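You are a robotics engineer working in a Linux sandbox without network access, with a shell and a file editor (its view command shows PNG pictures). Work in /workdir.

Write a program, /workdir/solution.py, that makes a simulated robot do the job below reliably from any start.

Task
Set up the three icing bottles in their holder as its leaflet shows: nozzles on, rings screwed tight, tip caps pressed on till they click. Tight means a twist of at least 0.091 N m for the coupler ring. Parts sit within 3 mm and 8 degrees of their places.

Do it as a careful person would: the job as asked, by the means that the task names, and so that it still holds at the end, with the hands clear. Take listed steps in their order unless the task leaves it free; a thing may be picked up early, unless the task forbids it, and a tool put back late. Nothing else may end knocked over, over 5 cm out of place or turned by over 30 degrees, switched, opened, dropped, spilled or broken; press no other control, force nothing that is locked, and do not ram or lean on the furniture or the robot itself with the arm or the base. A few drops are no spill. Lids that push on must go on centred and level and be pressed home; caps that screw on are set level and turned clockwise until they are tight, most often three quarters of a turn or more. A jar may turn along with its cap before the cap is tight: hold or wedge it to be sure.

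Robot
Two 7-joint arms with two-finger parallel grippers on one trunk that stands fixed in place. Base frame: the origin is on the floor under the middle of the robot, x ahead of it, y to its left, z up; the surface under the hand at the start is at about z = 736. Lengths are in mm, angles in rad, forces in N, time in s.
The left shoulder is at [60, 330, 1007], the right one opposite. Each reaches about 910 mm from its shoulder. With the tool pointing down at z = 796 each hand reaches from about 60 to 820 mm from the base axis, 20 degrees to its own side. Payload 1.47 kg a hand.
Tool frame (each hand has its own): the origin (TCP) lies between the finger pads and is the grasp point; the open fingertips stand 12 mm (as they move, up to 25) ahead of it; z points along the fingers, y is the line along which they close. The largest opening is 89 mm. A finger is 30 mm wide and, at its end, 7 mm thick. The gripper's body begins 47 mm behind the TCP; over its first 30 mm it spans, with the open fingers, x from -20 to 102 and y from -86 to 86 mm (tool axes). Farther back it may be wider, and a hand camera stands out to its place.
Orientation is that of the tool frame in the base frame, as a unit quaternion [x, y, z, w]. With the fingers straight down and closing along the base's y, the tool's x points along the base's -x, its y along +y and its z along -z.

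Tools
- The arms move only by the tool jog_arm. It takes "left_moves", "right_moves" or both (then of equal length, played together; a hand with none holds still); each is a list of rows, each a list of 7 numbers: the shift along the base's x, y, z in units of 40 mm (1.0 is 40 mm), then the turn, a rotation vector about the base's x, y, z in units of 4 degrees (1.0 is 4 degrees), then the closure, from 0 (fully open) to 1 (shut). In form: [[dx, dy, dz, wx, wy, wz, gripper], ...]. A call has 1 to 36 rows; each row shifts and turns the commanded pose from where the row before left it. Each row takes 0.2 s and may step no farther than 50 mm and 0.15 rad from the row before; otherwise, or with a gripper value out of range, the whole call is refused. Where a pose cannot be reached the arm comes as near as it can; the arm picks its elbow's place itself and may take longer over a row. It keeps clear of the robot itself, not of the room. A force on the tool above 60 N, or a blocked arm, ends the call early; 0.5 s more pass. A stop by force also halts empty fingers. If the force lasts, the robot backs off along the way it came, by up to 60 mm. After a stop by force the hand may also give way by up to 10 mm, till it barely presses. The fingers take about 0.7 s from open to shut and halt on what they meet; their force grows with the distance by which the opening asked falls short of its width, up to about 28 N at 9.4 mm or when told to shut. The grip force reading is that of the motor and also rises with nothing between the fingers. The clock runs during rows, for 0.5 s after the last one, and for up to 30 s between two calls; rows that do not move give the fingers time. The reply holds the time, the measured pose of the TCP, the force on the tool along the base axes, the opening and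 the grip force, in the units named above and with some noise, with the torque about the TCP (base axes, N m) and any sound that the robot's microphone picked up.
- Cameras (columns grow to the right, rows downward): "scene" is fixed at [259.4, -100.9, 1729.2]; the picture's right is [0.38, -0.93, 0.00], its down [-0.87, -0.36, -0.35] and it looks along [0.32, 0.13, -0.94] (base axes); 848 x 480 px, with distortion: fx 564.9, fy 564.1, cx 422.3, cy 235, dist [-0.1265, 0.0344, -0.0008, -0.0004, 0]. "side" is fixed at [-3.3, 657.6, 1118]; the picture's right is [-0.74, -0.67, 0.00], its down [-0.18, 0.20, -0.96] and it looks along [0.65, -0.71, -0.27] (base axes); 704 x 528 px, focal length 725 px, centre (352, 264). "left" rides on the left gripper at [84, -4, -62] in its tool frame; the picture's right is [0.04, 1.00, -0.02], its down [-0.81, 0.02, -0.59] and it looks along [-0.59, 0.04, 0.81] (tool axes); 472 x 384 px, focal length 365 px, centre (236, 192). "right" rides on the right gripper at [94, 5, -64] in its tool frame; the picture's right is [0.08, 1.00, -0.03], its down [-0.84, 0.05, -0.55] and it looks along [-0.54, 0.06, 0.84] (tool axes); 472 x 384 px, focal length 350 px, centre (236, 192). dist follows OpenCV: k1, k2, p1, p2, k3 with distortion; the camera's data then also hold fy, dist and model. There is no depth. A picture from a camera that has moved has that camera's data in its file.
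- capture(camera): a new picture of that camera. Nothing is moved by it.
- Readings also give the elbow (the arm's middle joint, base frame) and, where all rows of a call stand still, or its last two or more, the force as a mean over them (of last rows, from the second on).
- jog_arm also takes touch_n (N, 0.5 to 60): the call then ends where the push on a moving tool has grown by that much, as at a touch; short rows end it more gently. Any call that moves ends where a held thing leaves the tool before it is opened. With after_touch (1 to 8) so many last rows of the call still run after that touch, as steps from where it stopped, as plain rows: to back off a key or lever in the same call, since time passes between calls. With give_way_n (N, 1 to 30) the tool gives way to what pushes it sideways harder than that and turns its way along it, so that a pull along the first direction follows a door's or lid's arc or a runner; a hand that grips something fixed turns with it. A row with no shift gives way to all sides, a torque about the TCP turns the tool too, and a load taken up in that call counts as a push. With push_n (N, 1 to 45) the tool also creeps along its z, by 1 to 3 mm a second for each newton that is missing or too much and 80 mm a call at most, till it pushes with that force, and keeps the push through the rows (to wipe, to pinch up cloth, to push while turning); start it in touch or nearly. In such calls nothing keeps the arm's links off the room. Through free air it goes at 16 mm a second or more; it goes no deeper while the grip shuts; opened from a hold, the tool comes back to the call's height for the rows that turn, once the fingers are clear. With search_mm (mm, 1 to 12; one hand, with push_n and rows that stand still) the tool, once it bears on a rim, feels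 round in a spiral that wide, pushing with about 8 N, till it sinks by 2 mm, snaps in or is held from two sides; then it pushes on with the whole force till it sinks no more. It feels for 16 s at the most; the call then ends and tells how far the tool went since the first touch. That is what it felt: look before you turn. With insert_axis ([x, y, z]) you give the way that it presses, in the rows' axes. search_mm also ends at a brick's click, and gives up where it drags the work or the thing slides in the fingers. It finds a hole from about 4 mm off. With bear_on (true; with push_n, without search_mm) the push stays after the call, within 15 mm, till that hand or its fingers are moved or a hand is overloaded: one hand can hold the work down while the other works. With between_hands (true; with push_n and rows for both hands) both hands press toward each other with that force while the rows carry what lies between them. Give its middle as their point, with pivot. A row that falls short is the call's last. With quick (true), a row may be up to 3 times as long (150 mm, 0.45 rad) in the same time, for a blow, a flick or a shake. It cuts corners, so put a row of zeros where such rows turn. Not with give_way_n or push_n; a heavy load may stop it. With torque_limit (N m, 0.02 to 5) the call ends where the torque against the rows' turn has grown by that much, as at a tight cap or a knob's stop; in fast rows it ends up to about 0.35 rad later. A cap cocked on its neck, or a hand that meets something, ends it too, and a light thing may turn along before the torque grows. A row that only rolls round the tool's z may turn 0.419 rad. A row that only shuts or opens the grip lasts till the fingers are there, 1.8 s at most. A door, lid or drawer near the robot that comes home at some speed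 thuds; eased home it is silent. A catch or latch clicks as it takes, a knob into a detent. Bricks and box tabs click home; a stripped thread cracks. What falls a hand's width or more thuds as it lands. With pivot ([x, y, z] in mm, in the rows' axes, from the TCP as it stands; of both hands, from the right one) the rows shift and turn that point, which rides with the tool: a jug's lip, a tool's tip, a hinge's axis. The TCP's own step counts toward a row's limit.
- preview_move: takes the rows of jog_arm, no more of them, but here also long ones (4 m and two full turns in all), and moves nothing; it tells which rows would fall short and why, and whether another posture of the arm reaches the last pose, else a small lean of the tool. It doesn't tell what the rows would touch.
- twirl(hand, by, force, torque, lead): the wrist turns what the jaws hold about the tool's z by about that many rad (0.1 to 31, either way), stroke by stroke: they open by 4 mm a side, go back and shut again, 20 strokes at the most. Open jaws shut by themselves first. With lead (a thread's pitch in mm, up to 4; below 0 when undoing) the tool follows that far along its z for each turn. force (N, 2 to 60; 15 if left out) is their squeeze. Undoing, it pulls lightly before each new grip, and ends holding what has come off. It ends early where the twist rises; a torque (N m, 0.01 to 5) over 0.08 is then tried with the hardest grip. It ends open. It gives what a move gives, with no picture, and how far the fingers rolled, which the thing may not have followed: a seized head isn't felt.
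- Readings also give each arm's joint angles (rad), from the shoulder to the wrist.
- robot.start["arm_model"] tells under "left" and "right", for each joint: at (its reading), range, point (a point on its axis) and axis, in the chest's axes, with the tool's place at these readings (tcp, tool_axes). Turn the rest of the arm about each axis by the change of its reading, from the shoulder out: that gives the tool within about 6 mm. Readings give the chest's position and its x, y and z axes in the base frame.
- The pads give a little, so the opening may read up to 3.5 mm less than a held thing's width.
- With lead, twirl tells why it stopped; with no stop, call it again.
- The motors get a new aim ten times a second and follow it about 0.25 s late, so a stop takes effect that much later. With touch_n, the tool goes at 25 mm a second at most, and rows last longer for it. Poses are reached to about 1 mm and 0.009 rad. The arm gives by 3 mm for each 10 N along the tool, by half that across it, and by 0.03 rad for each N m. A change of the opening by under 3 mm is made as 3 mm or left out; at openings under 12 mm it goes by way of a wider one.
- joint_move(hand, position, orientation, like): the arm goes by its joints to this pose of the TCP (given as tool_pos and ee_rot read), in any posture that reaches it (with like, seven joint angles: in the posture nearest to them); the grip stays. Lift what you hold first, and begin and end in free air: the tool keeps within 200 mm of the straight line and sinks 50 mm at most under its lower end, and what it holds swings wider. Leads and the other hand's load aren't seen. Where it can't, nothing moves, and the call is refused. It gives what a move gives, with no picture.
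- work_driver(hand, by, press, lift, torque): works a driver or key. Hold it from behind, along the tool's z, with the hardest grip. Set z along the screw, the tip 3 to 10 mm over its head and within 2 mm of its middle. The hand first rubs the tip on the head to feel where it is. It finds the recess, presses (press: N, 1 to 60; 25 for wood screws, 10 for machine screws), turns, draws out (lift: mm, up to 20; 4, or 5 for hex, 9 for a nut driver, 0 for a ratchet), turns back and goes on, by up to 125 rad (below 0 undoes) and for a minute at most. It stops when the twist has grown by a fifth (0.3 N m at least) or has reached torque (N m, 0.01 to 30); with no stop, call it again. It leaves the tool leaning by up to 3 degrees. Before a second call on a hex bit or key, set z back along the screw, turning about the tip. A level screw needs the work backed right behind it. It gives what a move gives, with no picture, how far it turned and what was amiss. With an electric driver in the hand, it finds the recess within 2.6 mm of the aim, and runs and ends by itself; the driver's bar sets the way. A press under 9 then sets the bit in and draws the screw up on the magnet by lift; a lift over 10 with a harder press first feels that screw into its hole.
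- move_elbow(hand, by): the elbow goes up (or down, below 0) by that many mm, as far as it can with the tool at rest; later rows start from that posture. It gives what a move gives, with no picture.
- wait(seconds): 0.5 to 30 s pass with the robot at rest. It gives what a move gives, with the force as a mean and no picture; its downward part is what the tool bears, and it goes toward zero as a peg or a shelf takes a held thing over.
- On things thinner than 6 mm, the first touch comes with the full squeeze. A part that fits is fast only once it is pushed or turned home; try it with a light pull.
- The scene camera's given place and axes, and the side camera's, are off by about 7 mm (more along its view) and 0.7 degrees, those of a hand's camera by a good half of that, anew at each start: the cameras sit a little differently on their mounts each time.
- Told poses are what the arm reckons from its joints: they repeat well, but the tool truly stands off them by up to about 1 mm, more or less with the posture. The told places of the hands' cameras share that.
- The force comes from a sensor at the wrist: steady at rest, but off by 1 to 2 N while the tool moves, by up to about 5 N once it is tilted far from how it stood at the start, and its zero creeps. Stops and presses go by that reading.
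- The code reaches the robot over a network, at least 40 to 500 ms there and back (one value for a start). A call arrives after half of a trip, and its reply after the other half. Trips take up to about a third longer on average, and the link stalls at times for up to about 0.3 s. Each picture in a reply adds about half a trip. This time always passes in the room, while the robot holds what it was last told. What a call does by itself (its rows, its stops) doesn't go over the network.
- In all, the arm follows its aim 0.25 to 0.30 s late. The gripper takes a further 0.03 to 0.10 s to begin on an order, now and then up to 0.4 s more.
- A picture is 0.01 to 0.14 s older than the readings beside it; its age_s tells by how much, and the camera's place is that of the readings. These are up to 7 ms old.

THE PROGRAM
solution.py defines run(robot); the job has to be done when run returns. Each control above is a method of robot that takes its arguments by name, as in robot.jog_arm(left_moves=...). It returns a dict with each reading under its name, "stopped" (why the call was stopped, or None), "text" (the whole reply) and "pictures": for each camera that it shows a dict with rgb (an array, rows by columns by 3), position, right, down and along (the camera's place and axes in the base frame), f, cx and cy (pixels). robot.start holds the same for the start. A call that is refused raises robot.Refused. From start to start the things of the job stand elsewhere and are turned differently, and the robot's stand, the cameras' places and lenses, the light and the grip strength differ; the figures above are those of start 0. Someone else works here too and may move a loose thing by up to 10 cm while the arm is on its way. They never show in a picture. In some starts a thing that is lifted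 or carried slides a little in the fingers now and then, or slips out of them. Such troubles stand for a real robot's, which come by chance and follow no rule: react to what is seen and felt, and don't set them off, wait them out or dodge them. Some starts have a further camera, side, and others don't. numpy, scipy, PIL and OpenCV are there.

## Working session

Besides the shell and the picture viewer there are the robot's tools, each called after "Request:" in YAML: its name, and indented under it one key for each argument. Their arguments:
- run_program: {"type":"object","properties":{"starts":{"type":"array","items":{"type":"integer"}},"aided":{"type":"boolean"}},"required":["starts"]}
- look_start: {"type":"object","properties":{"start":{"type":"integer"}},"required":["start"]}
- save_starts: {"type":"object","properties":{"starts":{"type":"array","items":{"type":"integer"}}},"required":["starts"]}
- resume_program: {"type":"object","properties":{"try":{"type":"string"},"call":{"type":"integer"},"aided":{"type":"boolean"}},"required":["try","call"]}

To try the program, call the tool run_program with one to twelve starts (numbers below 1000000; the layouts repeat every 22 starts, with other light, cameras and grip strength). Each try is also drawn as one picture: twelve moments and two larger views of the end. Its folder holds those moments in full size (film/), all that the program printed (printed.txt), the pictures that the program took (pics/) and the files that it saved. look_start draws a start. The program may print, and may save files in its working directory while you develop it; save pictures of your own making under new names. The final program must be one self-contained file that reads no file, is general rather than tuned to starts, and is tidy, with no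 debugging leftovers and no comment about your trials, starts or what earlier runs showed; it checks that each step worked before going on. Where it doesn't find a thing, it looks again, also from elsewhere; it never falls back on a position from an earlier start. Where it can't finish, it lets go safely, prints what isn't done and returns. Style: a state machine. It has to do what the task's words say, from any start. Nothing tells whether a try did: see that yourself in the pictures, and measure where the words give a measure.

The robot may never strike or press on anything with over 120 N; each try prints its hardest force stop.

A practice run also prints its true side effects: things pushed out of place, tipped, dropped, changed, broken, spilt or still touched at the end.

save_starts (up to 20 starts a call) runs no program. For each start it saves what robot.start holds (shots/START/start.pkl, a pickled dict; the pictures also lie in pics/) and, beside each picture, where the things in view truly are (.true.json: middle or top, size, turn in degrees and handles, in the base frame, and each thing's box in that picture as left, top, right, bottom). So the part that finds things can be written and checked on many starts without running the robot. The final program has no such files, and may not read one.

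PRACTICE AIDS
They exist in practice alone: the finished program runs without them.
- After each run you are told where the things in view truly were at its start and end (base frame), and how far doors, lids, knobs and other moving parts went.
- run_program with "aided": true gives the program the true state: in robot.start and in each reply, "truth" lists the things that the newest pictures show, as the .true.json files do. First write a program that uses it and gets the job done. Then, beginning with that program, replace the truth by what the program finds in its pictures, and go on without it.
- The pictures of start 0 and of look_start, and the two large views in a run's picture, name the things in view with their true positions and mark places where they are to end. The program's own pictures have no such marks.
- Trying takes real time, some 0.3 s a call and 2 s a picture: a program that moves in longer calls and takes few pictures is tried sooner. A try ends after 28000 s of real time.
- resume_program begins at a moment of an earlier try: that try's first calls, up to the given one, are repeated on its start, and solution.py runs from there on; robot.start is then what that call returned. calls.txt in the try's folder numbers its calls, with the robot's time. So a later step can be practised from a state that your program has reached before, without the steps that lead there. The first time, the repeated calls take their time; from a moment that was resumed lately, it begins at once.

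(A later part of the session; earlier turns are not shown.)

```bash
cd /workdir/dev && cat src/30_views.py src/40_finding.py
```

```text
# ---------------------------------------------------------------------------------------------
# Pictures, and matching shapes to them
# ---------------------------------------------------------------------------------------------

DIRECTIONS = 12
BORDER = 160


@dataclass(eq=False)
class Camera:
    """What has been learnt of a camera: how it sits off its told place, and how it shows the table."""
    mount: np.ndarray = field(default_factory=lambda: np.eye(4))
    table: np.ndarray = None


class View:
    """One picture, with the place that it was taken from."""

    def __init__(self, camera, picture, tool=None, opening=None):
        self.camera, self.tool, self.opening = camera, tool, opening
        self.focal = picture["f"]
        self.centre = np.array([picture["cx"], picture["cy"]]) - 0.5
        self.told = shift(*picture["position"])
        axes = np.column_stack([picture[name] for name in ("right", "down", "along")])
        self.told[:3, :3] = Rotation.from_matrix(axes).as_matrix()
        rgb = np.asarray(picture["rgb"], np.float32)
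        if picture.get("dist") is not None:
            lens, ideal = (np.array([[self.focal, 0, self.centre[0]], [0, fy, self.centre[1]], [0, 0, 1]])
                           for fy in (picture["fy"], self.focal))
            maps = cv2.initUndistortRectifyMap(lens, np.array(picture["dist"]), None, ideal, rgb.shape[1::-1], cv2.CV_32F)
            rgb = cv2.remap(rgb, *maps, cv2.INTER_CUBIC, borderMode=cv2.BORDER_REPLICATE)
        self.image = cv2.GaussianBlur(rgb, (0, 0), 0.7)
        self.screens = [] if tool is None else fingers(FINGER_SHADE, tool, opening)

    @property
    def pose(self):
        return self.told @ self.camera.mount

    @property
    def eye(self):
        return self.pose[:3, 3]

    def project(self, points):
        local = apply(inv(self.pose), points)
        return local[..., :2] / np.maximum(local[..., 2:], 1) * self.focal + self.centre

    def onto(self, pixels, height):
        """The points at this height that the pixels show."""
        rays = np.insert((np.asarray(pixels, float) - self.centre) / self.focal, 2, 1, axis=-1) @ self.pose[:3, :3].T
        return self.eye + rays * (height - self.eye[2]) / np.minimum(rays[..., 2:], -1e-3)

    def shows(self, points, blockers=(), margin=3):
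        pixels = self.project(points)
        shown = ((pixels > margin) & (pixels < np.array(self.image.shape[1::-1]) - 1 - margin)).all(1)
        for blocker in blockers:
            shown[shown] = ~blocker.hides(points[shown], self.eye)
        return shown

    def colours(self, points):
        return sample(self.image, self.project(points))

    def tints(self, points):
        return tint(self.colours(points)) - self.camera.table

    @cached_property
    def slopes(self):
        """The colour's slopes to the right and downward. Hue counts more than brightness, which shadows change."""
        vivid = 2 * self.image - 1.4 * self.image.mean(2, keepdims=True)
        return np.dstack([cv2.Sobel(vivid, -1, *order, scale=1 / 8) for order in ((1, 0), (0, 1))])

    @cached_property
    def contrast(self):
        """For each pixel, the strength of the colour step and the direction across it."""
        steps = ((self.slopes[..., :3] + 1j * self.slopes[..., 3:]) ** 2).sum(2)
        return np.sqrt(np.abs(steps)), np.angle(steps) / 2

    @cached_property
    def grain(self):
        return float(np.median(self.contrast[0]))

    def certainty(self, strength):
        """How surely a colour step of this strength is an edge, from 0 to 1."""
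        return np.clip((strength - 2 * self.grain - 0.5) / (2 * self.grain + 3), 0, 1)

    @cached_property
    def edges(self):
        """For each direction, a map of how near an edge of that direction is. The maps have a border."""
        strength, angle = self.contrast
        pixels = np.dstack(np.indices(strength.shape)[::-1])
        across = np.dstack([np.cos(angle), np.sin(angle)])
        crest = (strength >= sample(strength, pixels + across)) & (strength >= sample(strength, pixels - across))
        thin = self.certainty(strength) * crest
        maps = []
        for k in range(DIRECTIONS):
            near = (thin * np.clip(6 * np.cos(angle - k * np.pi / DIRECTIONS) ** 2 - 4.6, 0, 1)).astype(np.float32)
            for fading, shape in ((0.9, cv2.MORPH_CROSS), (0.6, cv2.MORPH_RECT), (0.4, cv2.MORPH_CROSS)):
                near = np.maximum(near, fading * cv2.dilate(near, cv2.getStructuringElement(shape, (3, 3))))
            maps.append(np.pad(near * 255, BORDER).astype(np.uint8))
        return np.array(maps)

    @cached_property
    def roundness(self):
        """A map of where edges of all directions lie close together, as they do around a small thing."""
        maps = [cv2.blur(edges[BORDER:-BORDER, BORDER:-BORDER], (self.window,) * 2) for edges in self.edges]
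        return np.sort(maps, axis=0)[:DIRECTIONS * 2 // 3].mean(0).clip(0)

    @property
    def window(self):
        return 19 if self.tool is None else 39

    @cached_property
    def background(self):
        """Each pixel's tint, and how likely the table or wood is to have it."""
        tints = tint(self.image) - self.camera.table
        return tints, np.exp(-TABLE_SHADE.misfit(tints) / 2) + np.exp(-WOOD_SHADE.misfit(tints) / 2) + 0.02

    def share(self, shade):
        """A map of how much of each pixel's neighbourhood has this shade."""
        tints, background = self.background
        likely = np.exp(-shade.misfit(tints) / 2)
        return cv2.GaussianBlur((likely / (likely + background)).astype(np.float32), (0, 0), self.window / 6)

    def lines(self, thing, blockers=None):
        """A thing's edge points, how their pixels move across the edge when they move, and their darker side."""
        solid, frame, pose = thing.solid, thing.frame, self.pose
        index = solid.outline(apply(inv(frame), self.eye))
        if blockers is not None:
            index = index[self.shows(apply(frame, solid.points[index]), blockers)]
        points = apply(frame, solid.points[index])
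        across = np.cross(self.eye - points, solid.tangents[index] @ frame[:3, :3].T)
        depth = (points - self.eye) @ pose[:3, 2]
        rates = across * (self.focal / (depth * norm(across @ pose[:3, :2], axis=1) + 1e-9))[:, None]
        return points, rates, np.sign((rates @ frame[:3, :3] * solid.darkening[index]).sum(1))

    def outermost(self, thing, points):
        """Which edge points have nothing of the thing behind them."""
        return ~thing.hides(2 * points - self.eye, self.eye)

    def measure(self, thing, reach, blockers):
        """The visible lines, with how many pixels off each point an edge lies and how sure that edge is."""
        points, rates, darker = self.lines(thing, blockers)
        if not len(points):
            return points, rates, darker, np.zeros(0), np.zeros(0)
        across = unit(rates @ self.pose[:3, :2])[:, None]
        offsets = np.arange(-np.ceil(reach) - 1, np.ceil(reach) + 1.5)
        slopes = sample(self.slopes, self.project(points)[:, None] + across * offsets[:, None])
        step = slopes[..., :3] * across[..., :1] + slopes[..., 3:] * across[..., 1:]
        strength = norm(step, axis=2)
        sure = self.certainty(strength) * np.clip(6 * (strength / (norm(slopes, axis=2) + 1e-6)) ** 2 - 4.2, 0, 1)
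        sure *= step.sum(2) * darker[:, None] <= 0
        before, here, after = strength[:, :-2], strength[:, 1:-1], strength[:, 2:]
        sure = sure[:, 1:-1] * ((here > before) & (here >= after))
        off = offsets[1:-1] + np.clip((after - before) / np.maximum(4 * here - 2 * (before + after), 1e-6), -0.5, 0.5)
        best = np.arange(len(points)), (sure * np.sqrt(here) * np.exp(-(off / reach) ** 2)).argmax(1)
        return points, rates, darker, off[best], sure[best]

    def agreement(self, thing, blockers):
        """For each visible line point: how well it lies on an edge, and whether it is of a hollow or the outer outline."""
        points, rates, darker, off, sure = self.measure(thing, 2, self.screens + list(blockers))
        closeness = np.exp(-0.5 * off ** 2 / (0.8 ** 2 + (0.3 * norm(rates, axis=1)) ** 2))
        return sure * closeness, darker != 0, self.outermost(thing, points)


def tint(rgb):
    """Brightness, redness and blueness, on a scale on which a colour cast is a plain offset."""
    logs = np.log(np.maximum(rgb, 0) + 8)
    return np.stack([logs.mean(-1), logs[..., 0] - logs[..., 1], logs[..., 2] - logs[..., 1]], axis=-1)


def sample(image, pixels):
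    """The picture's values at fractional pixels."""
    count = pixels.size // 2
    rows = np.zeros((count // 256 + 1, 256, 2), np.float32)
    rows.ravel()[:pixels.size] = pixels.ravel()
    values = cv2.remap(image, rows, None, cv2.INTER_LINEAR, borderMode=cv2.BORDER_REPLICATE)
    return values.reshape(rows.size // 2, -1)[:count].reshape(pixels.shape[:-1] + image.shape[2:])


def scan(thing, views, shifts, samples=70):
    """How well the pictures' edges agree with the thing, for each of many small shifts."""
    total = np.zeros(len(shifts))
    for view in views:
        points, rates, _ = view.lines(thing, view.screens)
        if len(points) < 20:
            continue
        some = np.linspace(0, len(points) - 1, samples).astype(int)
        direction = np.round(bearing((rates[some] @ view.pose[:3, :2]).T) / 180 * DIRECTIONS).astype(int) % DIRECTIONS
        _, rows, columns = view.edges.shape
        index = np.round(view.project(points[some]) + BORDER).astype(int) @ [1, columns] + direction * rows * columns
        moves = np.round(view.project(thing.middle + shifts) - view.project(thing.middle))
        moves = np.clip(moves, -BORDER, BORDER).astype(int) @ [1, columns]
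        total += view.edges.ravel()[moves[:, None] + index].mean(1)
    return total / 255 / len(views)


def freedom(place=(0, 0, 0), angle=(0, 0, 0), axes=np.eye(3), growth=(), mount=(0, 0)):
    """The ways in which a fit may change a thing's pose and size and the camera's mount, each by its likely amount."""
    ways = np.zeros((12 + len(growth), 15))
    ways[:3, :3], ways[3:6, 3:6] = (axes * place).T, (axes * angle).T
    ways[6:12, 9:] = np.diag(np.repeat(mount, 3))
    ways[12:, 6:9] = np.reshape(growth, (-1, 3))
    return ways[ways.any(1)]


def fit(thing, views, ways, reaches=(4, 3, 2, 1.5), blockers=()):
    """The thing, changed in the given ways until its lines lie on the pictures' edges."""
    amounts = np.zeros(len(ways))
    calibrating = ways[:, 9:].any()
    for reach in reaches:
        rows, errors, weights = [], [], []
        for view in views:
            bodies = [(thing, view.screens + list(blockers))]
            if calibrating and view.tool is not None:
                bodies += [(finger, []) for finger in fingers(FINGER, view.tool, view.opening)]
            for body, others in bodies:
                points, rates, _, off, sure = view.measure(body, reach, others)
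                axes, camera = body.pose[:3, :3], view.pose[:3, :3]
                own = np.hstack([rates, np.radians(np.cross(points - body.middle, rates)),
                                 (rates @ axes) * ((points - body.foot) @ axes)])
                mount = np.hstack([rates @ camera, np.radians(np.cross(points - view.eye, rates)) @ camera])
                rows.append(np.hstack([own * (body is thing), -mount]) @ ways.T)
                errors.append(off)
                weights.append(sure)
        rows, errors, weights = np.vstack(rows), np.concatenate(errors), np.concatenate(weights)
        change = np.zeros(len(ways))
        for spread in reach * np.array([1, 0.5, 0.3, 0.3]):
            trusted = rows.T * weights / (1 + ((errors - rows @ change) / spread) ** 2) ** 2 / reach ** 2
            change = np.linalg.solve(trusted @ rows + np.eye(len(ways)), trusted @ errors - amounts)
        amounts += change
        step = change @ ways
        thing = replace(thing, pose=moved(thing.pose, step[:6], thing.middle), size=thing.size * (1 + step[6:9]))
        if calibrating:
            views[0].camera.mount = views[0].camera.mount @ shift(*step[9:12]) @ turn(*step[12:])
    return thing


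def support(thing, views, blockers=(), hidden=0.5):
    """The share of the thing's outline and hollows that lies on edges. What is hidden counts so much against it."""
    found = wanted = 0
    for view in views:
        points, _, darker = view.lines(thing)
        wanted += hidden * ((darker != 0) | view.outermost(thing, points)).sum()
        agreement, hollow, outer = view.agreement(thing, blockers)
        wanted += (1 - hidden) * (hollow | outer).sum()
        found += agreement[hollow | outer].sum()
    return found / max(wanted, 1)


def evidence(thing, views, blockers):
    """Like the support, but fair between poses that show more or fewer inner lines."""
    agreement, _, outer = np.hstack([view.agreement(thing, blockers) for view in views])
    return (agreement - 0.3 * (1 - outer)).sum() / max(outer.sum(), 1)


# ---------------------------------------------------------------------------------------------
# Finding things
# ---------------------------------------------------------------------------------------------

USUAL_TABLE = 736.0


def peaks(points, scores, apart, count, least):
    """The numbers of the best points that lie apart from each other."""
    scores, chosen = scores.copy(), []
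    while len(chosen) < count and scores.max(initial=least) > least:
        chosen.append(scores.argmax())
        scores[norm(points[:, :2] - points[chosen[-1], :2], axis=1) < apart] = least
    return chosen


class TableMap:
    """The scene camera's picture, redrawn on a grid that lies on the table."""
    CELL = 4
    LOW, HIGH = (160, -860), (1080, 860)

    def __init__(self, view, height):
        self.view, self.height = view, height
        self.shape = tuple(np.subtract(self.HIGH, self.LOW) // self.CELL + 1)
        self.points = lattice(self.LOW + (height,), self.HIGH + (height,), self.CELL)
        seen = view.shows(self.points)
        view.camera.table = np.median(tint(view.colours(self.points[seen & (abs(self.points[:, 0] - 600) < 250)])), axis=0)
        tints = cv2.GaussianBlur(view.tints(self.points).reshape(*self.shape, 3), (0, 0), 0.7).reshape(-1, 3)
        self.redness = tints[:, 1]
        self.bare = seen & (norm(tints[:, 1:] - [-0.02, 0], axis=1) < 0.11)
        hull = cv2.convexHull(cv2.findNonZero(self.grid(self.regions(self.opened(self.bare, 12))[0])))
        self.top = seen & (cv2.fillConvexPoly(np.zeros(self.shape, np.uint8), hull, 1).ravel() > 0)
        self.wood = self.top & (WOOD_SHADE.misfit(tints) < 9) & ~self.bare

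    def grid(self, mask):
        return mask.reshape(self.shape).astype(np.uint8)

    def depth(self, mask):
        """How far inside the mask each point lies."""
        return cv2.distanceTransform(self.grid(mask), cv2.DIST_L2, 5).ravel().astype(float) * self.CELL

    def grown(self, mask, by):
        return self.depth(~mask) <= by

    def opened(self, mask, radius):
        return self.grown(self.depth(mask) > radius, radius)

    def regions(self, mask, area=0):
        """The connected regions of at least this area, the largest first."""
        _, labels, stats, _ = cv2.connectedComponentsWithStats(self.grid(mask))
        areas = stats[1:, cv2.CC_STAT_AREA] * self.CELL ** 2
        return [labels.ravel() == k + 1 for k in np.argsort(-areas) if areas[k] >= area]

    def behind(self, things):
        return np.any([thing.hides(self.points, self.view.eye) for thing in things], axis=0)

    def cells(self, points):
        """The numbers of the grid points at which the picture shows these points."""
        eye = self.view.eye
        on_table = eye + (points - eye) * (self.height - eye[2]) / (points[..., 2:] - eye[2])
        index = np.round((on_table[..., :2] - self.LOW) / self.CELL).astype(int)
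        return np.ravel_multi_index((index[..., 0], index[..., 1]), self.shape, mode="clip")

    def find_holder(self, before=None):
        """Looks for the holder anywhere, or near where it stood before."""
        centres = self.points[(self.depth(~self.opened(self.bare, 12)) > 22) & self.grown(self.wood, 45 if before else 30)]
        yaws, sizes = range(0, 360, 4), (0.94, 1.01)
        if before:
            centres = centres[norm(centres - before.foot, axis=1) < 180]
            yaws, sizes = bearing(before.pose[:, 0]) + np.arange(-88, 89, 2), before.size[:1]
        tiles = np.floor(centres[:, :2] / 150) @ [100, 1]
        found = []
        for tile in np.unique(tiles):
            places = self.view.onto(self.view.project(centres[tiles == tile]), self.height + DOTS[0, 2]) - UP * DOTS[0, 2]
            for yaw, size in itertools.product(yaws, sizes):
                guess = Thing(HOLDER, shift(*places.mean(0)) @ turn(z=yaw), np.full(3, size))
                scores = scan(guess, [self.view], places - guess.foot)
                found.append((scores.max(), guess.at(shift(*places[scores.argmax()]) @ turn(z=yaw))))
        return best_fit(found, [self.view], freedom((9, 9, 0), (0, 0, 4), growth=[[0.04] * 3]), count=10)

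    def find_leaflet(self):
        """Looks for a sheet whose lower edge and sides are less green than the bare table next to them."""
        def step(inside, outside):
            inside, outside = self.cells(inside), self.cells(outside)
            return np.clip((self.redness[inside] - self.redness[outside]) / 0.06, 0, 1) * (self.redness[outside] < 0.08)

        rim = self.points[self.top & (step(self.points + [8, 0, 0], self.points - [8, 0, 0]) == 1)]
        edges = [(lattice([-200, 0, 0], [200, 0, 0], 20), [0, -13, 0])]
        edges += [(lattice([210 * side, 10, 0], [210 * side, 40, 0], 10), [9 * side, 0, 0]) for side in (-1, 1)]
        found = []
        for yaw in range(-130, -49, 2):
            sheet = turn(z=yaw) @ SHEET
            scores = np.prod([step(*(rim[:, None] + apply(sheet, strip) for strip in (edge - out, edge + out))).mean(1) + 0.2
                              for edge, out in edges], axis=0)
            found += [(scores[k], Thing(PAPER, shift(*rim[k]) @ turn(z=yaw))) for k in peaks(rim, scores, 50, 1, 0)]
        return best_fit(found, [self.view], freedom((9, 9, 0), (0, 0, 3)), count=3, reaches=(9, 6, 4, 2))

    def find_boards(self, known):
        boards = []
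        for region in self.regions(self.opened(self.wood & ~self.grown(self.behind(known), 6), 6), 12000):
            guesses = []
            for yaw in range(0, 90, 2):
                low, high = np.percentile(apply(turn(z=-yaw), self.points[region]), (2, 98), axis=0)
                size = np.append((high - low)[:2] / 190, 1)
                guesses.append((-size.prod(), Thing(BOARD, turn(z=yaw) @ shift(*(low + high) / 2), size)))
            score, board = best_fit(guesses, [self.view], BOARD_WAYS, 4, (7, 5, 3, 2), known)
            if score > 0.35:
                boards.append(board)
        return boards


BOARD_WAYS = freedom((6, 6, 0), (0, 0, 3), growth=[[0.04, 0, 0], [0, 0.04, 0]])


def best_fit(guesses, views, ways, count, reaches=(4, 3, 2, 1.5), blockers=(), hidden=0.5):
    """Fits the best of the (score, thing) guesses. Gives the support of the best result, and that result."""
    fitted = [fit(thing, views, ways, reaches, blockers) for _, thing in sorted(guesses, key=lambda pair: -pair[0])[:count]]
    results = [(support(thing, views, blockers, hidden), thing) for thing in fitted]
    return max(results, key=lambda pair: pair[0], default=(0, None))


def track(thing, views, ways, blockers=(), reach=10):
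    """Finds a thing that stands about as expected, but may have been shifted sideways."""
    shifts = lattice([-reach, -reach, 0], [reach, reach, 0], 1)
    scores = scan(thing, views, shifts)
    guesses = [(scores[k], thing.at(shift(*shifts[k]) @ thing.pose)) for k in peaks(shifts, scores, 2.5, 2, 0)]
    return best_fit(guesses + [(0, thing)], views, ways, 3, (7, 5, 3, 2, 1.5), blockers, hidden=0.15)


def find_load(load, view):
    """Finds a part in the fingers. Its pose is in tool axes."""
    axes, part = view.tool[:3, :3], load.at(view.tool @ load.pose)
    score, found = best_fit([(0, part)], [view], freedom((0.6, 0.4, 0), (0.7, 1.5, 0.7), axes), 1, (6, 4, 3, 2))
    shifts = lattice([-16, 0, -12], [16, 0, 20], 1) @ axes.T
    guesses = []
    for angle in range(-32, 33, 8):
        guess = part.at(moved(part.pose, np.append([0, 0, 0], axes[:, 1] * angle), apply(view.tool, [0, 0, 18])))
        scores = scan(guess, [view], shifts) - 0.004 * norm(shifts, axis=1) - 0.002 * abs(angle)
        guesses.append((scores.max(), guess.at(shift(*shifts[scores.argmax()]) @ guess.pose)))
    slid = best_fit(guesses, [view], freedom((3, 0.4, 3), (0.7, 6, 0.7), axes), 4, (6, 4, 3, 2))
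    if slid[0] > score + 0.08:
        score, found = slid
    return score, load.at(inv(view.tool) @ found.pose)
```

```bash
cd /workdir/dev && cat src/45_world.py src/47_leaflet.py src/50_chain.py src/55_hand.py
```

```text
class World:
    """What is known of the table and of the things on it. A part whose place is unknown has no pose."""
    SURE = 0.5

    def __init__(self, holder, leaflet):
        self.holder, self.leaflet = holder, leaflet
        self.boards, self.parts = [], []
        self.chart = self.clutter = self.open_ground = None

    @property
    def table(self):
        return self.holder.foot[2]

    @property
    def scale(self):
        return self.holder.size[0]

    def located(self, but=()):
        return [part for part in self.parts if part.pose is not None and part not in but]

    def things(self, but=()):
        return [thing for thing in [self.holder, self.leaflet] + self.boards if thing not in but] + self.located(but)

    def blockers(self, but):
        return [thing.swollen(1.5) for thing in self.things(but + self.boards)]

    def obstacles(self, but=()):
        """Points on all that a hand must keep clear of."""
        wall = apply(self.leaflet.pose, lattice([-700, 210, 0], [700, 210, 500], 40))
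        return np.vstack([thing.surface for thing in self.things(but)] + [self.clutter, wall])

    def free_places(self, wish, but):
        """A few places on the bare table, far from everything and near the wish."""
        chart = self.chart
        places = chart.points[chart.depth(chart.top) > 110][::7]
        rooms = cKDTree(self.obstacles(but)[:, :2]).query(places[:, :2])[0]
        scores = np.minimum(rooms, 110) - 0.15 * norm((places - wish)[:, :2], axis=1)
        return places[peaks(places, np.where(rooms > 50, scores, -99), 70, 3, -90)]

    def take_in(self, chart):
        self.chart = chart
        self.boards = chart.find_boards([self.holder, self.leaflet] + chart.view.screens)
        self.note_clutter()

    def note_clutter(self):
        """Takes everything large and unknown in the overview for a mound."""
        chart = self.chart
        known = chart.grown(chart.behind(self.things() + chart.view.screens), 8)
        unknown = chart.opened(chart.top & ~chart.opened(chart.bare, 8) & ~known, 28)
        heights = np.minimum(25 + 1.5 * chart.depth(unknown), 120)
        self.clutter = (chart.points + np.outer(heights, UP))[chart.grown(unknown, 12)][::5]
        self.open_ground = chart.top & ~chart.grown(unknown, 24)

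    def move_holder(self, holder, stacked):
        """Notes a new pose of the holder; the parts in it go along."""
        for part in stacked:
            part.pose = holder.pose @ inv(self.holder.pose) @ part.pose
        self.holder.pose = holder.pose

    def ground(self, points):
        """The height of the top on which a part at each point would rest."""
        heights = np.full(len(points), self.table)
        for thing in self.boards + [self.holder]:
            over = (abs(apply(inv(thing.frame), points)) < thing.solid.corners.max(0))[:, :2].all(1)
            heights[over] = thing.corners[:, 2].max()
        local = apply(inv(self.holder.frame), points)[:, None, :2]
        heights[(abs(local - SOCKETS[:, :2]) < 18).all(2).any(1)] = self.table + SOCKETS[0, 2] * self.scale
        return heights

    def likely_places(self, part, views, centre, radius):
        """Free places at which the pictures show something of the part's colour."""
        places = lattice(centre - [radius, radius, 0], centre + [radius, radius, 0], 5)
        places[:, 2] = self.ground(places)
        taken = np.vstack([apply(self.holder.frame, DOTS)] + [other.middle for other in self.located(but=[part])])
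        places = places[norm(places[:, None, :2] - taken[:, :2], axis=2).min(1) > 16]
        points = places + UP * 0.6 * part.solid.middle[2]
        scores = np.where(self.open_ground[self.chart.cells(places)], 1, 0.2)
        for view in views:
            likeness = view.share(part.kind.shades[part.colour]) * np.sqrt(view.roundness + 0.02 * part.kind.square)
            shown = view.shows(points, view.screens + self.blockers([part]), margin=8)
            scores *= (sample(likeness, view.project(points)) * shown) ** (1 / len(views))
        return places[peaks(places, scores, part.solid.radius, 5, max(0.002, 0.15 * scores.max()))]

    def examine(self, part, views, place, tilts):
        """The part in the pose near this place that best matches the pictures, with its support."""
        reach = 0.45 * part.solid.radius + 8
        shifts = lattice([-reach, -reach, 0], [reach, reach, 0], 2 if part.kind.square else 1.4)
        around = lathe([(part.solid.radius, 0)], 12) + place
        shifts = np.vstack([shifts + UP * (height - place[2]) for height in {place[2], *self.ground(around)}])
        others = self.blockers([part])
        results = []
        for tilt in tilts:
            guesses = []
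            for yaw in range(0, 360 if tilt % 180 else 90 if part.kind.square else 1, 10):
                guess = part.resting(place, turn(z=yaw) @ turn(y=tilt))
                scores = scan(guess, views, shifts)
                guesses += [(scores[k], guess.at(shift(*shifts[k]) @ guess.pose)) for k in peaks(shifts, scores, 3, 2, 0.2)]
            score, level = best_fit(guesses, views, freedom((3, 3, 3), (1, 1, 6)), 3, blockers=others)
            if score < 0.25:
                continue
            results.append((0, level))
            if tilt == 90:
                results.append((0, fit(level.turned(UP * 180), views, freedom((3, 3, 3), (1, 1, 6)), blockers=others)))
            if score < 0.8:
                leaning = [(0, level.turned(lean)) for lean in lathe([(14, 0)], 4)]
                results.append((0.07, best_fit(leaning, views, freedom((4, 4, 4), (12, 12, 12)), 4, (5, 4, 3, 2, 1.5), others)[1]))
        if not results:
            return 0, None
        ranked = sorted(((evidence(thing, views, others) - odds, thing) for odds, thing in results), key=lambda pair: -pair[0])
        merit, best = ranked[0]
        rival = max((other for other, thing in ranked if angle_between(thing.axis, best.axis) > 45), default=0)
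        return support(best, views, others), replace(best, doubtful=best.tilt > 5 or rival > merit - 0.12)

    def colour_misfits(self, part, views, others):
        """For each colour of the part's kind, how badly it agrees with the pictures."""
        points = apply(part.frame, part.solid.skins[0])
        tints = []
        for view in views:
            shown = points[view.shows(points, view.screens + others + [part])]
            if len(shown):
                tints.append(np.median(view.tints(0.85 * shown + 0.15 * shown.mean(0)), axis=0))
        return {colour: shade.misfit(np.mean(tints, axis=0)) if tints else np.inf for colour, shade in part.kind.shades.items()}

    def search(self, part, views, places, tilts):
        """Looks for the part at these places, and notes its pose if it is there."""
        best = self.SURE
        for place in places:
            score, found = self.examine(part, views, place, tilts)
            if score > best and all(view.shows(found.corners, view.screens).mean() > 0.8 for view in views):
                others = self.located(but=[part])
                misfits = self.colour_misfits(found, views, others)
                free = all(distance(found.middle, other.middle) > 0.45 * other.kind.width + 6 for other in others)
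                if free and misfits[part.colour] <= min(14, *misfits.values()):
                    best, part.pose, part.doubtful = score, found.pose, found.doubtful or score < 0.58
            if best > 0.7:
                break
        return best > self.SURE


# Where the leaflet's picture of the finished set draws the parts of its first column, in mm from the middle of
# the sheet's lower edge, how far on its other columns lie, and the tints of its inks against the paper's.
DRAWINGS = {CAP_KIND: (-62, 115, 0), NOZZLE_KIND: (-62, 106.2, 0), BOTTLE_KIND: (-65, 75.5, 0), HOLDER: (-68.5, 62.8, 0)}
COLUMNS = np.outer(range(3), (40.1, -6.8, 0))
BRIGHT_INKS = {"pink": (-0.65, 0.7, 0.3), "blue": (-0.85, -0.35, 0.4), "green": (-1.0, -0.6, -0.5)}
INKS = {CAP_KIND: BRIGHT_INKS, HOLDER: BRIGHT_INKS,
        BOTTLE_KIND: {"pink": (-0.65, 0.35, 0.1), "blue": (-0.65, -0.2, 0.2), "green": (-0.7, -0.25, -0.25)},
        NOZZLE_KIND: {"gold": (-0.75, 0.25, -0.55), "silver": (-0.5, 0.0, 0.0), "black": (-1.4, 0.0, 0.0)}}


def read_leaflet(leaflet, view):
    """The colours that the leaflet gives the dots and each kind of part, column by column, or None if it is unclear."""
    sheet, shifts = leaflet.pose @ SHEET, lattice([-18, -18, 0], [18, 18, 0], 0.75)
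    paper = np.median(tint(view.colours(apply(sheet, lattice([-80, 105, 0], [45, 140, 0], 3)))), axis=0)
    misfits, orders = {}, {}
    for subject, spot in DRAWINGS.items():
        tints = tint(view.colours(apply(sheet, shifts[:, None] + spot + COLUMNS))) - paper
        orders[subject] = list(itertools.permutations(INKS[subject]))
        printed = np.array([[INKS[subject][colour] for colour in order] for order in orders[subject]])
        misfits[subject] = (((tints[:, None] - printed) / (0.3, 0.2, 0.2)) ** 2).sum((2, 3))
    best = np.argmin(sum(misfit.min(1) for misfit in misfits.values()))
    ranked = np.sort([misfit[best] for misfit in misfits.values()], axis=1)
    if (ranked[:, 1] < 2 * ranked[:, 0]).any():
        return None
    return {subject: orders[subject][misfit[best].argmin()] for subject, misfit in misfits.items()}


def dot_colours(holder, views):
    tints = np.median([view.tints(apply(holder.frame, DOTS)) for view in views], axis=0)
    shades = CAP_KIND.shades
    return min(itertools.permutations(shades), key=lambda order: sum(shades[c].misfit(t) for c, t in zip(order, tints)))


# ---------------------------------------------------------------------------------------------
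# The arms
# ---------------------------------------------------------------------------------------------

class Chain:
    """The joints of one arm. Works on many postures at once."""

    def __init__(self, model, chest):
        self.rest = np.array(model["at"])
        self.low, self.high = np.array(model["range"]).T
        self.axes = unit(model["axis"]) @ chest[:3, :3].T
        self.points = apply(chest, model["point"])
        self.shoulder = self.points[0]
        tool = shift(*model["tcp"])
        tool[:3, :3] = Rotation.from_matrix(np.array(model["tool_axes"]).T).as_matrix()
        self.tool = chest @ tool
        self.cross = np.array([np.cross(np.eye(3), axis) for axis in self.axes])

    def forward(self, joints):
        """The tool poses, and the axis of each joint with a point on it."""
        angles = (joints - self.rest)[:, :, None, None]
        links = np.tile(np.eye(4), (len(joints), 7, 1, 1))
        links[..., :3, :3] += np.sin(angles) * self.cross + (1 - np.cos(angles)) * (self.cross @ self.cross)
        links[..., :3, 3] = self.points - (links[..., :3, :3] @ self.points[..., None])[..., 0]
        for k in range(1, 7):
            links[:, k] = links[:, k - 1] @ links[:, k]
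        axes = (links[..., :3, :3] @ self.axes[..., None])[..., 0]
        points = (links[..., :3, :3] @ self.points[..., None])[..., 0] + links[..., :3, 3]
        return links[:, 6] @ self.tool, axes, points

    def follow(self, joints, goals, rounds=3, elbow_up=False):
        """The nearby postures that reach the goals, and by how many mm they still miss them."""
        lever = 200.0
        for left in range(rounds, -1, -1):
            tools, axes, points = self.forward(joints)
            spin = Rotation.from_matrix(goals[:, :3, :3] @ tools[:, :3, :3].transpose(0, 2, 1)).as_rotvec()
            error = np.hstack([goals[:, :3, 3] - tools[:, :3, 3], spin * lever])
            miss = norm(error, axis=1)
            if not left:
                return joints, miss
            jacobian = np.dstack([np.cross(axes, tools[:, None, :3, 3] - points), axes * lever])
            if elbow_up:
                jacobian[:, 2] = 0
            normal = jacobian.transpose(0, 2, 1) @ jacobian + np.eye(6) * (20 + 0.05 * miss ** 2)[:, None, None]
            step = (jacobian @ np.linalg.solve(normal, error[..., None]))[..., 0]
            joints = joints + step / np.maximum(1, np.abs(step).max(1, keepdims=True) / 0.4)

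    def solve(self, goals, wrist=1.2):
        """The postures with the elbow up that reach the goals, and by how many mm they miss them."""
        joints = np.tile([0, 0.5, 0, 1.8, 0, wrist, 0], (len(goals), 1))
        wrists = goals[:, :3, 3] - 200 * goals[:, :3, 2] - self.shoulder
        joints[:, 0] = np.radians(bearing(wrists.T)) * self.axes[0, 2]
        tools, axes, _ = self.forward(joints)
        rest = tools[:, :3, :3].transpose(0, 2, 1) @ goals[:, :3, :3]
        roll = np.arctan2(rest[:, 1, 0] - rest[:, 0, 1], rest[:, 0, 0] + rest[:, 1, 1])
        joints[:, 6] = roll * (axes[:, 6] * tools[:, :3, 2]).sum(1)
        joints, miss = self.follow(joints, goals, 16, elbow_up=True)
        joints[:, ::2] = wrap(joints[:, ::2], 2 * np.pi)
        flipped = abs(joints[:, 4]) > np.pi / 2
        if wrist > 0 and flipped.any():
            joints[flipped], miss[flipped] = self.solve(goals[flipped], -wrist)
        return joints, miss

    def strain(self, joints, miss):
        """How awkward the postures are. Near a limit or a stretched elbow it is infinite."""
        spare = np.minimum(joints - self.low, self.high - joints).min(1)
        elbow, wrist = joints[:, 3], abs(joints[:, 5])
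        cost = 2 * joints[:, 6] ** 2 + 2 * joints[:, 4] ** 2 + 40 * np.maximum(0.95 - elbow, 0) + 20 * np.maximum(0.3 - wrist, 0)
        return np.where((miss < 1) & (spare > 0.08) & (elbow > 0.62) & (abs(joints[:, 2]) < 1), cost, np.inf)


WIDEST = 89.0
STILL = np.zeros(6)


class Setback(Exception):
    """A step did not work."""


class NoView(Setback):
    """A place can't be looked at."""


class Hand:
    """One arm with its gripper and camera."""

    def __init__(self, robot, side):
        self.robot, self.side, self.reading = robot, side, robot.start
        chest = shift(*robot.start["chest position"])
        chest[:3, :3] = Rotation.from_matrix(np.array(robot.start["chest axes"]).T).as_matrix()
        self.chain = Chain(robot.start["arm_model"][side], chest)
        self.rest = shift(*self.chain.shoulder) @ shift(220, np.copysign(70, self.chain.shoulder[1])) @ pointing(0)
        self.camera = Camera()
        self.closure, self.heard = 0.0, ""
        self.aim, self.mishaps = self.rest, []  # the pose last travelled to, and those after which something went wrong
        picture = robot.start["pictures"].get(side) or robot.capture(camera=side)["pictures"][side]
        self.lens = inv(self.tool) @ View(self.camera, picture).told
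        self.partner = self.body().at(self.rest).surface * [1, -1, 1]  # points on the other hand, at its rest

    @property
    def tool(self):
        pose = shift(*self.reading[self.side + "_tool_pos"])
        pose[:3, :3] = Rotation.from_quat(self.reading[self.side + "_ee_rot"]).as_matrix()
        return pose

    @property
    def joints(self):
        return np.array(self.reading[self.side + "_joint angles"])

    @property
    def opening(self):
        return self.reading[self.side + "_opening"]

    @property
    def push(self):
        """How hard the tool pushes down."""
        return self.reading[self.side + "_contact_force"][2]

    @property
    def twist(self):
        """How hard the tool twists clockwise."""
        return self.reading[self.side + "_moment"][2]

    def call(self, control, **arguments):
        """Runs one of the robot's controls. Gives the reason if it was stopped."""
        try:
            self.reading = control(**arguments)
        except self.robot.Refused as refusal:
            raise Setback(f"a move was refused ({refusal})") from refusal
        self.heard += "".join(line for line in self.reading["text"].splitlines() if line.startswith("heard"))
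        return self.reading["stopped"]

    def jog(self, steps, **stops):
        """Shifts and turns the tool by these steps, in mm and degrees. Gives the reason if it was stopped."""
        rows = [[*map(float, np.divide(step, [40, 40, 40, 4, 4, 4])), self.closure] for step in steps]
        for first in range(0, len(rows), 36):
            stop = self.call(self.robot.jog_arm, **{self.side + "_moves": rows[first:first + 36]}, **stops)
            if stop:
                return stop
        return None

    def steps(self, goals, length):
        """The steps that lead straight from goal to goal."""
        steps = []
        for start, goal in zip([self.tool] + goals, goals):
            change = difference(start, goal)
            count = int(max(norm(change[:3]) / length, norm(change[3:]) / 7)) + 1
            steps += [change / count] * count
        return steps

    def move(self, goal):
        """Goes straight through free air."""
        stop = self.jog(self.steps([goal], 30) + [STILL])
        if stop:
            raise Setback(stop)

    def feel(self, goal, force, direction=-UP):
        """Lines up with the goal, and goes there in this direction until something is touched. Tells whether it was."""
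        lined_up = shift(*direction * (direction @ (self.tool - goal)[:3, 3])) @ goal
        return bool(self.jog(self.steps([lined_up, goal], 4) + [STILL], touch_n=force))

    def feel_round(self):
        """Feels round in a spiral for the way down."""
        self.jog([STILL] * 2, push_n=8, search_mm=5, insert_axis=[0, 0, -1])

    def rise(self, by):
        return self.jog(self.steps([shift(z=by) @ self.tool], 20))

    def swing(self, joints):
        """Goes by the joints to this posture."""
        goal = self.chain.forward(joints[None])[0][0]
        stop = self.call(self.robot.joint_move, hand=self.side, position=goal[:3, 3].tolist(), like=joints.tolist(),
                         orientation=Rotation.from_matrix(goal[:3, :3]).as_quat().tolist())
        if stop:
            raise Setback(stop)

    def swing_to(self, goal):
        self.swing(self.chain.solve(goal[None])[0][0])

    def grip(self, opening):
        closure = float(np.clip(1 - opening / WIDEST, 0, 1))
        if closure != self.closure:
            self.closure = closure
            self.jog([STILL])

    def look(self):
        return View(self.camera, self.robot.capture(camera=self.side)["pictures"][self.side], self.tool, self.opening)

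    def boxes(self, opening):
        """The low and high corners of boxes around the half of the hand with y > 0. The first two are the finger."""
        y, z = opening / 2, fingertip(opening)
        camera = apply(self.lens, [0, 0, -26]) * [1, 0, 1]
        return np.array([[[-15, y, z - 38], [15, y + 7.2, z]], [[-9, y, z - 38], [9, y + 11.5, z - 12]],
                         [[-16, y - 2, z - 52], [16, y + 26, z - 38]], [[-16, y, -95], [16, y + 42, z - 52]],
                         [[-26, -55, -90], [26, 55, -48]], [[-38, -55, -160], [38, 55, -90]],
                         [[-60, -35, -125], [-30, 35, -83]], [camera - [18, 24, 18], camera + [18, 24, 18]],
                         [[30, -14, -130], [90, 14, -88]], [[-50, -50, -300], [50, 50, -160]]])

    def body(self):
        """The hand as a rough shape, where it stands."""
        corners = np.vstack([cuboid(low * [1, 0, 1] - high * [0, 1, 0], high) for low, high in self.boxes(self.opening)])
        return Thing(Solid([corners], spacing=15), self.tool)
```

```bash
cd /workdir/dev && cat src/60_planner.py
```

```text
# ---------------------------------------------------------------------------------------------
# Planning
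# ---------------------------------------------------------------------------------------------

LEANS = (0, 12, -12, 24, -24, 35, -35, 45, -45, 55, -55, 65, -65, 78, -78, 90, -90, 100, 115, -115, 130, -130)
PLAY = 10          # by how much the open fingers are wider than a part
FINGER_DEPTH = 62  # how far behind the fingertips a part may reach


class Space:
    """The room that one hand has, with its fingers at some opening and perhaps with a load in tool axes."""

    def __init__(self, hand, world, opening, load=None, but=()):
        self.hand, self.chain, self.table = hand, hand.chain, world.table
        self.points = np.vstack([world.obstacles(but), hand.partner])
        self.boxes, self.nimble = hand.boxes(opening), 2
        if load is not None:
            self.boxes, self.nimble = np.insert(self.boxes, 0, [load.corners.min(0), load.corners.max(0)], axis=0), 3
        corners = np.array([cuboid(*box) for box in self.boxes])
        self.corners = np.hstack([corners, corners * [1, -1, 1]])

    def room(self, tool):
        """How far the fingers with their load stay from all that they don't pass over, and how far the rest stays."""
        lowest = (self.corners @ tool[2, :3]).min(1) + tool[2, 3]
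        points = self.points[(self.points[:, 2] > lowest.min() - 30) & (norm(self.points - tool[:3, 3], axis=1) < 340)]
        local = apply(inv(tool), points)[:, None]
        local[..., 1] = abs(local[..., 1])
        gaps = np.maximum(self.boxes[:, 0] - local, local - self.boxes[:, 1]).max(2)
        beside = points[:, 2] > lowest[:self.nimble].min() - 0.5
        return (gaps[beside, :self.nimble].min(initial=99),
                gaps[:, self.nimble:].min(initial=lowest[self.nimble:].min() - self.table))

    def arm_room(self, joints):
        """How far the forearm and wrist stay from everything."""
        elbow, wrist = self.chain.forward(joints[None])[2][0, [3, 5]]
        return norm(self.points[::5, None] - np.linspace(elbow, wrist, 5), axis=2).min(initial=wrist[2] - self.table) - 65

    def crowding(self, tools, joints):
        """The cost of passing through these poses."""
        finger_room, hand_room = np.min([self.room(tool) for tool in tools], axis=0)
        too_close = apply(tools[0], self.corners)[..., 0].min() < self.chain.shoulder[0] + 70
        if finger_room < -1 or hand_room < 6 or too_close or self.arm_room(joints) < 10:
            return np.inf
        mishaps = sum(near(tools[0], mishap, 50, 30) for mishap in self.hand.mishaps)
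        return 3 * max(5 - finger_room, 0) ** 2 + 0.1 * max(22 - hand_room, 0) ** 2 + 12 * mishaps

    def postures(self, paths):
        """For each path of poses: the posture at its first pose, and the worst strain along it."""
        paths = np.array(paths)
        states = [self.chain.solve(paths[:, 0])]
        for k in range(1, paths.shape[1]):
            states.append(self.chain.follow(states[-1][0], paths[:, k], 6))
        return states[0][0], np.max([self.chain.strain(*state) for state in states], axis=0)

    def best(self, paths, extra=0.0, bound=np.inf):
        """The cost and number of the cheapest path, or the bound and None."""
        joints, costs = self.postures(paths)
        costs, chosen = costs + extra, None
        for k in np.argsort(costs):
            if costs[k] >= bound:
                break
            cost = costs[k] + self.crowding(paths[k], joints[k])
            if cost < bound:
                bound, chosen = cost, k
        return bound, chosen

    def straight(self, start, joints, goal):
        """The posture at the end of a straight move, or None if the way is not free."""
        change = difference(start, goal)
        count = int(max(norm(change[:3]) / 20, norm(change[3:]) / 8)) + 1
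        for k in range(1, count + 1):
            tool = moved(start, change * k / count, start[:3, 3])
            posture, miss = self.chain.follow(joints[None], tool[None], 5)
            if self.chain.strain(posture, miss)[0] == np.inf or min(self.room(tool)) < 3:
                return None
            joints = posture[0]
        return joints

    def way_up(self, start, joints, height):
        """A pose at this height over the table that a straight move reaches, and its posture."""
        rise = self.table + height - start[2, 3]
        if rise < 5:
            return start, joints
        for pull in (0, 60, 130):
            goal = shift(*unit((self.chain.shoulder - start[:3, 3])[:2]) * pull, rise) @ start
            posture = self.straight(start, joints, goal)
            if posture is not None:
                return goal, posture
        return start, joints

    def sweep(self, first, last):
        """The postures by which the joints can go from the first to the last, or None if the way is not free."""
        postures = np.linspace(first, last, 2 * int(abs(last - first).max() / 0.15) + 9)
        tools = self.chain.forward(postures)[0]
        margins = np.minimum(*(norm(tools[:, :3, 3] - tools[end, :3, 3], axis=1) for end in (0, -1))).clip(0, 75) / 3
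        for tool, joints, margin in zip(tools[1:], postures[1:], margins[1:]):
            if min(*self.room(shift(z=-margin) @ tool), self.arm_room(joints)) < margin / 2:
                return None
        bulge = distance(tools[len(tools) // 2, :3, 3], tools[[0, -1], :3, 3].mean(0))
        sag = tools[[0, -1], 2, 3].min() - tools[:, 2, 3].min()
        return np.linspace(first, last, 2 + int(max(bulge / 140, sag / 30) ** 0.5))[1:]

    def travel(self, goal):
        """Takes the hand to the goal, over whatever is in the way."""
        hand = self.hand
        hand.aim = goal
        if near(hand.tool, goal, 100, 30) and self.straight(hand.tool, hand.joints, goal) is not None:
            return hand.move(goal)
        posture = self.chain.solve(goal[None])[0][0]
        for height in (160, 210, 260, 320, 390):
            top, first = self.way_up(hand.tool, hand.joints, height)
            legs = self.sweep(first, self.way_up(goal, posture, height)[1])
            if legs is not None:
                if top[2, 3] > hand.tool[2, 3]:
                    hand.move(top)
                for joints in legs:
                    hand.swing(joints)
                return hand.move(goal)
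        raise Setback(f"the {hand.side} hand has no free way")


def grasp(part, lean, aside=0.0):
    """The tool's pose in the part's frame for a grip across its y, or None if the fingers can't get at it."""
    kind, scale, tool = part.kind, part.size[0], pointing(0, lean)
    low, high = np.multiply(kind.band, scale)
    tips = lattice([-20, 0, low - 14], [20, 0, high + 12], 0.8)
    corners = tips[:, None] + np.outer([-14.5, 14.5], tool[:3, 0])
    clear = (corners[..., 2] >= kind.lowest * scale) & (apply(part.pose, corners)[..., 2] >= part.corners[:, 2].min() + 3.3)
    depths = tips @ tool[:3, 2] - (part.solid.corners @ tool[:3, 2]).min() * scale
    tips = tips[clear.all(1) & (depths < FINGER_DEPTH)]
    line = (np.outer(np.linspace(low, high, 6), UP) - tips[:, None]) @ tool[:3, :3]
    inside = np.min([15 - abs(line[..., 0]), -line[..., 2], 34 + line[..., 2]], axis=0).clip(-1, 4.5).mean(1)
    scores = inside - 0.08 * abs(line[..., 0].mean(1) - aside) + 0.02 * line[..., 2].mean(1)
    if not len(tips) or inside[scores.argmax()] < 1.5:
        return None
    return shift(*tips[scores.argmax()]) @ tool @ shift(z=-fingertip(kind.width * scale))


def approach(part, tool):
    """The poses from which the hand looks at a part, looks again, grips it and to which it lifts it."""
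    ahead = apply(inv(tool), part.corners)[:, 2].min()
    return [tool @ shift(z=min(ahead - 65, -70)), tool @ shift(z=-18), tool, shift(z=45) @ tool]


def delivery(load, goal):
    """The poses from which the hand looks at a load's goal, looks again, and in which it sets the load there."""
    tool = goal @ inv(load.pose)
    above = shift(z=load.kind.depth * load.size[0] + 9) @ tool
    high = shift(z=40 * load.kind.square) @ above @ shift(z=-40 - angle_between(tool[:3, 2], -UP) / 2)
    return [high, above, tool]


def spins(part, pose):
    """The poses in which a part looks the same as in this one. The first has its y level."""
    level = bearing(pose[2, :3])
    angles = range(0, 360, 90) if part.kind.square else level + np.arange(0, 360, 12)
    return [pose @ turn(z=angle) for angle in angles]


@dataclass
class Plan:
    cost: float
    hand: Hand
    part: Part
    lean: float
    hold: np.ndarray             # the part's pose in tool axes
    stopover: np.ndarray = None  # where it is to be put down, if it can't go to its place in one grip
    setbacks: int = 0

    @property
    def load(self):
        return self.part.at(self.hold)

    @property
    def opening(self):
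        return self.part.kind.width * self.part.size[0] + PLAY + 3 * (self.part.kind is NOZZLE_KIND)

    @property
    def tips(self):
        """The corners of the fingertips in the part's frame."""
        return apply(inv(self.hold), [[side, 0, fingertip(self.opening)] for side in (-15, 15)])

    @property
    def leaves_foot_free(self):
        return self.tips[:, 2].min() > self.part.kind.lowest * self.part.size[0] - 4

    @property
    def urgency(self):
        """Easy plans go first, since they make room for the others. But a hand that leans needs free neighbours."""
        return abs(self.lean) - self.cost


class Planner:
    """Chooses the hand and the grip that bring a part to its place."""

    def __init__(self, hands, world):
        self.hands, self.world = hands, world

    def pick(self, hand, part, lean, bound=np.inf):
        """The cheapest way for the hand to take up the part with this lean against its axis."""
        plan, pose = Plan(bound, hand, part, lean, np.eye(4)), part.pose
        tools, extra = [], []
        for aside in (0, -8, 8) if lean == 0 and not part.kind.square else (0,):
            for spun in spins(part, pose):
                steep = (spun @ pointing(0, lean))[2, 2] < -0.4
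                grip = grasp(part.at(spun), lean, aside) if steep and abs(spun[2, 1]) < 0.15 + 0.3 * abs(spun[2, 2]) else None
                if grip is not None:
                    tools.append(spun @ grip)
                    extra.append(2 * abs(aside) + 0.3 * angle_between(tools[-1][:3, 2], -UP) + 30 * abs(spun[2, 1]))
        if not tools:
            return None
        across = 0.1 * max(-pose[1, 3] * np.sign(hand.chain.shoulder[1]), 0)
        paths = [approach(part, tool) for tool in tools]
        cost, chosen = Space(hand, self.world, plan.opening, but=[part]).best(paths, np.add(extra, across), bound)
        return None if chosen is None else replace(plan, cost=cost, hold=inv(tools[chosen]) @ pose)

    def place(self, plan, goals, but=(), bound=np.inf):
        """The cost of setting the load down at the best of the goals, and that goal."""
        space = Space(plan.hand, self.world, plan.opening, but=[plan.part, *but])
        cost, chosen = space.best([delivery(plan.load, goal) for goal in goals], 0.3 * abs(plan.lean), bound)
        return cost, None if chosen is None else goals[chosen]

    def direct(self, part, goal, but):
        best, bound = None, np.inf
        for lean, hand in itertools.product(LEANS, sorted(self.hands, key=lambda hand: -hand.chain.shoulder[1] * part.foot[1])):
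            if abs(lean) > 100 or 0.3 * abs(lean) >= bound:
                break
            plan = self.pick(hand, part, lean, bound - 0.3 * abs(lean))
            if plan:
                cost, reached = self.place(plan, spins(part, goal), but, bound - plan.cost)
                if reached is not None:
                    best, bound = replace(plan, cost=plan.cost + cost), plan.cost + cost
        return best

    def stopovers(self, part, hand, tilt):
        """Poses on free parts of the table. Unless it is to stand, the part's top points towards the shoulder."""
        poses = []
        for place in self.world.free_places(hand.chain.shoulder * [1, 0.6, 0] + [430, 0, 0], but=[part]):
            inward = bearing(hand.chain.shoulder - place)
            poses += [part.resting(place, turn(z=inward + yaw) @ turn(y=tilt) @ turn(z=spin)).pose
                      for yaw in range(-60, 61, 20) for spin in (0, 180)]
        return poses

    def indirect(self, part):
        """A plan to put the part down where it is easier to take: standing if that can be, else lying."""
        picks = [self.pick(hand, part, lean) for hand in self.hands for lean in LEANS]
        return self.set_aside(list(filter(None, picks)), (0, 90, 102, 114))

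    def set_aside(self, plans, tilts):
        """The best of the plans, continued by putting the part on the table at the first of the tilts that can be had."""
        for tilt in tilts:
            continued = [self.put_down(plan, tilt) for plan in plans]
            if any(continued):
                return min(filter(None, continued), key=lambda plan: plan.cost)
        return None

    def put_down(self, plan, tilt):
        """The plan, continued by putting the part on the table at this tilt."""
        gripped = turn(z=-bearing(plan.hold[1, :3]) + 90)
        goals = [pose @ gripped for pose in self.stopovers(plan.part, plan.hand, tilt)]
        goals = [goal for goal in goals
                 if (goal @ inv(plan.hold))[2, 2] < -0.15 and apply(goal, plan.tips)[:, 2].min() > self.world.table + 1]
        if not goals:
            return None
        cost, goal = self.place(replace(plan, lean=angle_between((goals[0] @ inv(plan.hold))[:3, 2], -UP)), goals)
        return None if goal is None else replace(plan, cost=plan.cost + cost, stopover=goal)

    def strokes(self, ring, but):
        """The hand, first pose and angle of the longest clockwise stroke that can be made on a ring."""
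        best = (0, None, None, 0)
        for lean, hand in itertools.product((0, 12, 22, 32, 42), self.hands):
            space = Space(hand, self.world, ring.kind.width * ring.size[0] + PLAY, but=but)
            tool = pointing(0, lean)
            height = max(2 - lean / 4.5, -6) + (tool[:3, :3] @ [15, 0, -24])[2]
            azimuths = bearing(ring.foot - hand.chain.shoulder) + np.arange(160, -161, -10)
            tools = [shift(*ring.foot) @ shift(z=height) @ turn(z=azimuth) @ tool for azimuth in azimuths]
            paths = [[tool, shift(z=-5) @ tool, shift(z=30) @ tool] for tool in tools]
            joints, strain = space.postures(paths)
            run = 0
            for k, path in enumerate(paths):
                run = run + 1 if strain[k] < np.inf and space.crowding(path[:2], joints[k]) < 30 else 0
                worth = min(10 * (run - 1), 320) * (1 - lean / 70) - 0.01 * distance(ring.foot, hand.chain.shoulder)
                if run > 3 and worth > best[0]:
                    best = worth, hand, tools[k - run + 1], 10 * (run - 1)
            if best[3] >= 200 and hand is self.hands[-1]:
                break
        return best[1:]

    def poke(self, part):
        """The hand and the pose in which its shut fingertips stand on the part's top."""
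        top = shift(*part.foot[:2], part.corners[:, 2].max())
        angles = np.array(list(itertools.product(range(0, 360, 15), (0, 15, 30, 45))))
        tools = [top @ pointing(azimuth, lean) @ shift(15 * (lean > 0), 0, -fingertip(0)) for azimuth, lean in angles]
        paths = [[shift(z=25) @ tool @ shift(z=-30), tool] for tool in tools]
        options = [(*Space(hand, self.world, 0, but=[part]).best(paths, angles[:, 1]), hand) for hand in self.hands]
        _, chosen, hand = min(options, key=lambda option: option[0])
        return (None, None) if chosen is None else (hand, tools[chosen])

    def viewpoint(self, hand, target, direction, spin, ranges, height):
        """The cost and pose in which the hand, at least so high, looks at the target about along the direction."""
        outward = unit((target - hand.chain.shoulder) * [1, 1, 0])
        space, tools, extra = Space(hand, self.world, WIDEST), [], []
        for lean, roll, length in itertools.product(range(0, 41, 8), range(-165, 181, 15), ranges):
            along = apply(turn(*np.cross(outward, UP) * lean), direction)
            upright = pointing(bearing(outward) + roll) @ hand.lens
            camera = turn(*swing(upright[:3, 2], along)) @ upright
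            camera[:3, 3] = target - along * length
            tool = camera @ inv(hand.lens)
            if apply(tool, space.corners)[..., 2].min() > space.table + height:
                tools.append(tool)
                extra.append(lean + 0.2 * abs(roll - spin) + 0.3 * (length - ranges[0]))
        cost, chosen = space.best([[tool, shift(20, 0, -15) @ tool] for tool in tools], extra) if tools else (np.inf, None)
        return cost, None if chosen is None else tools[chosen]
```

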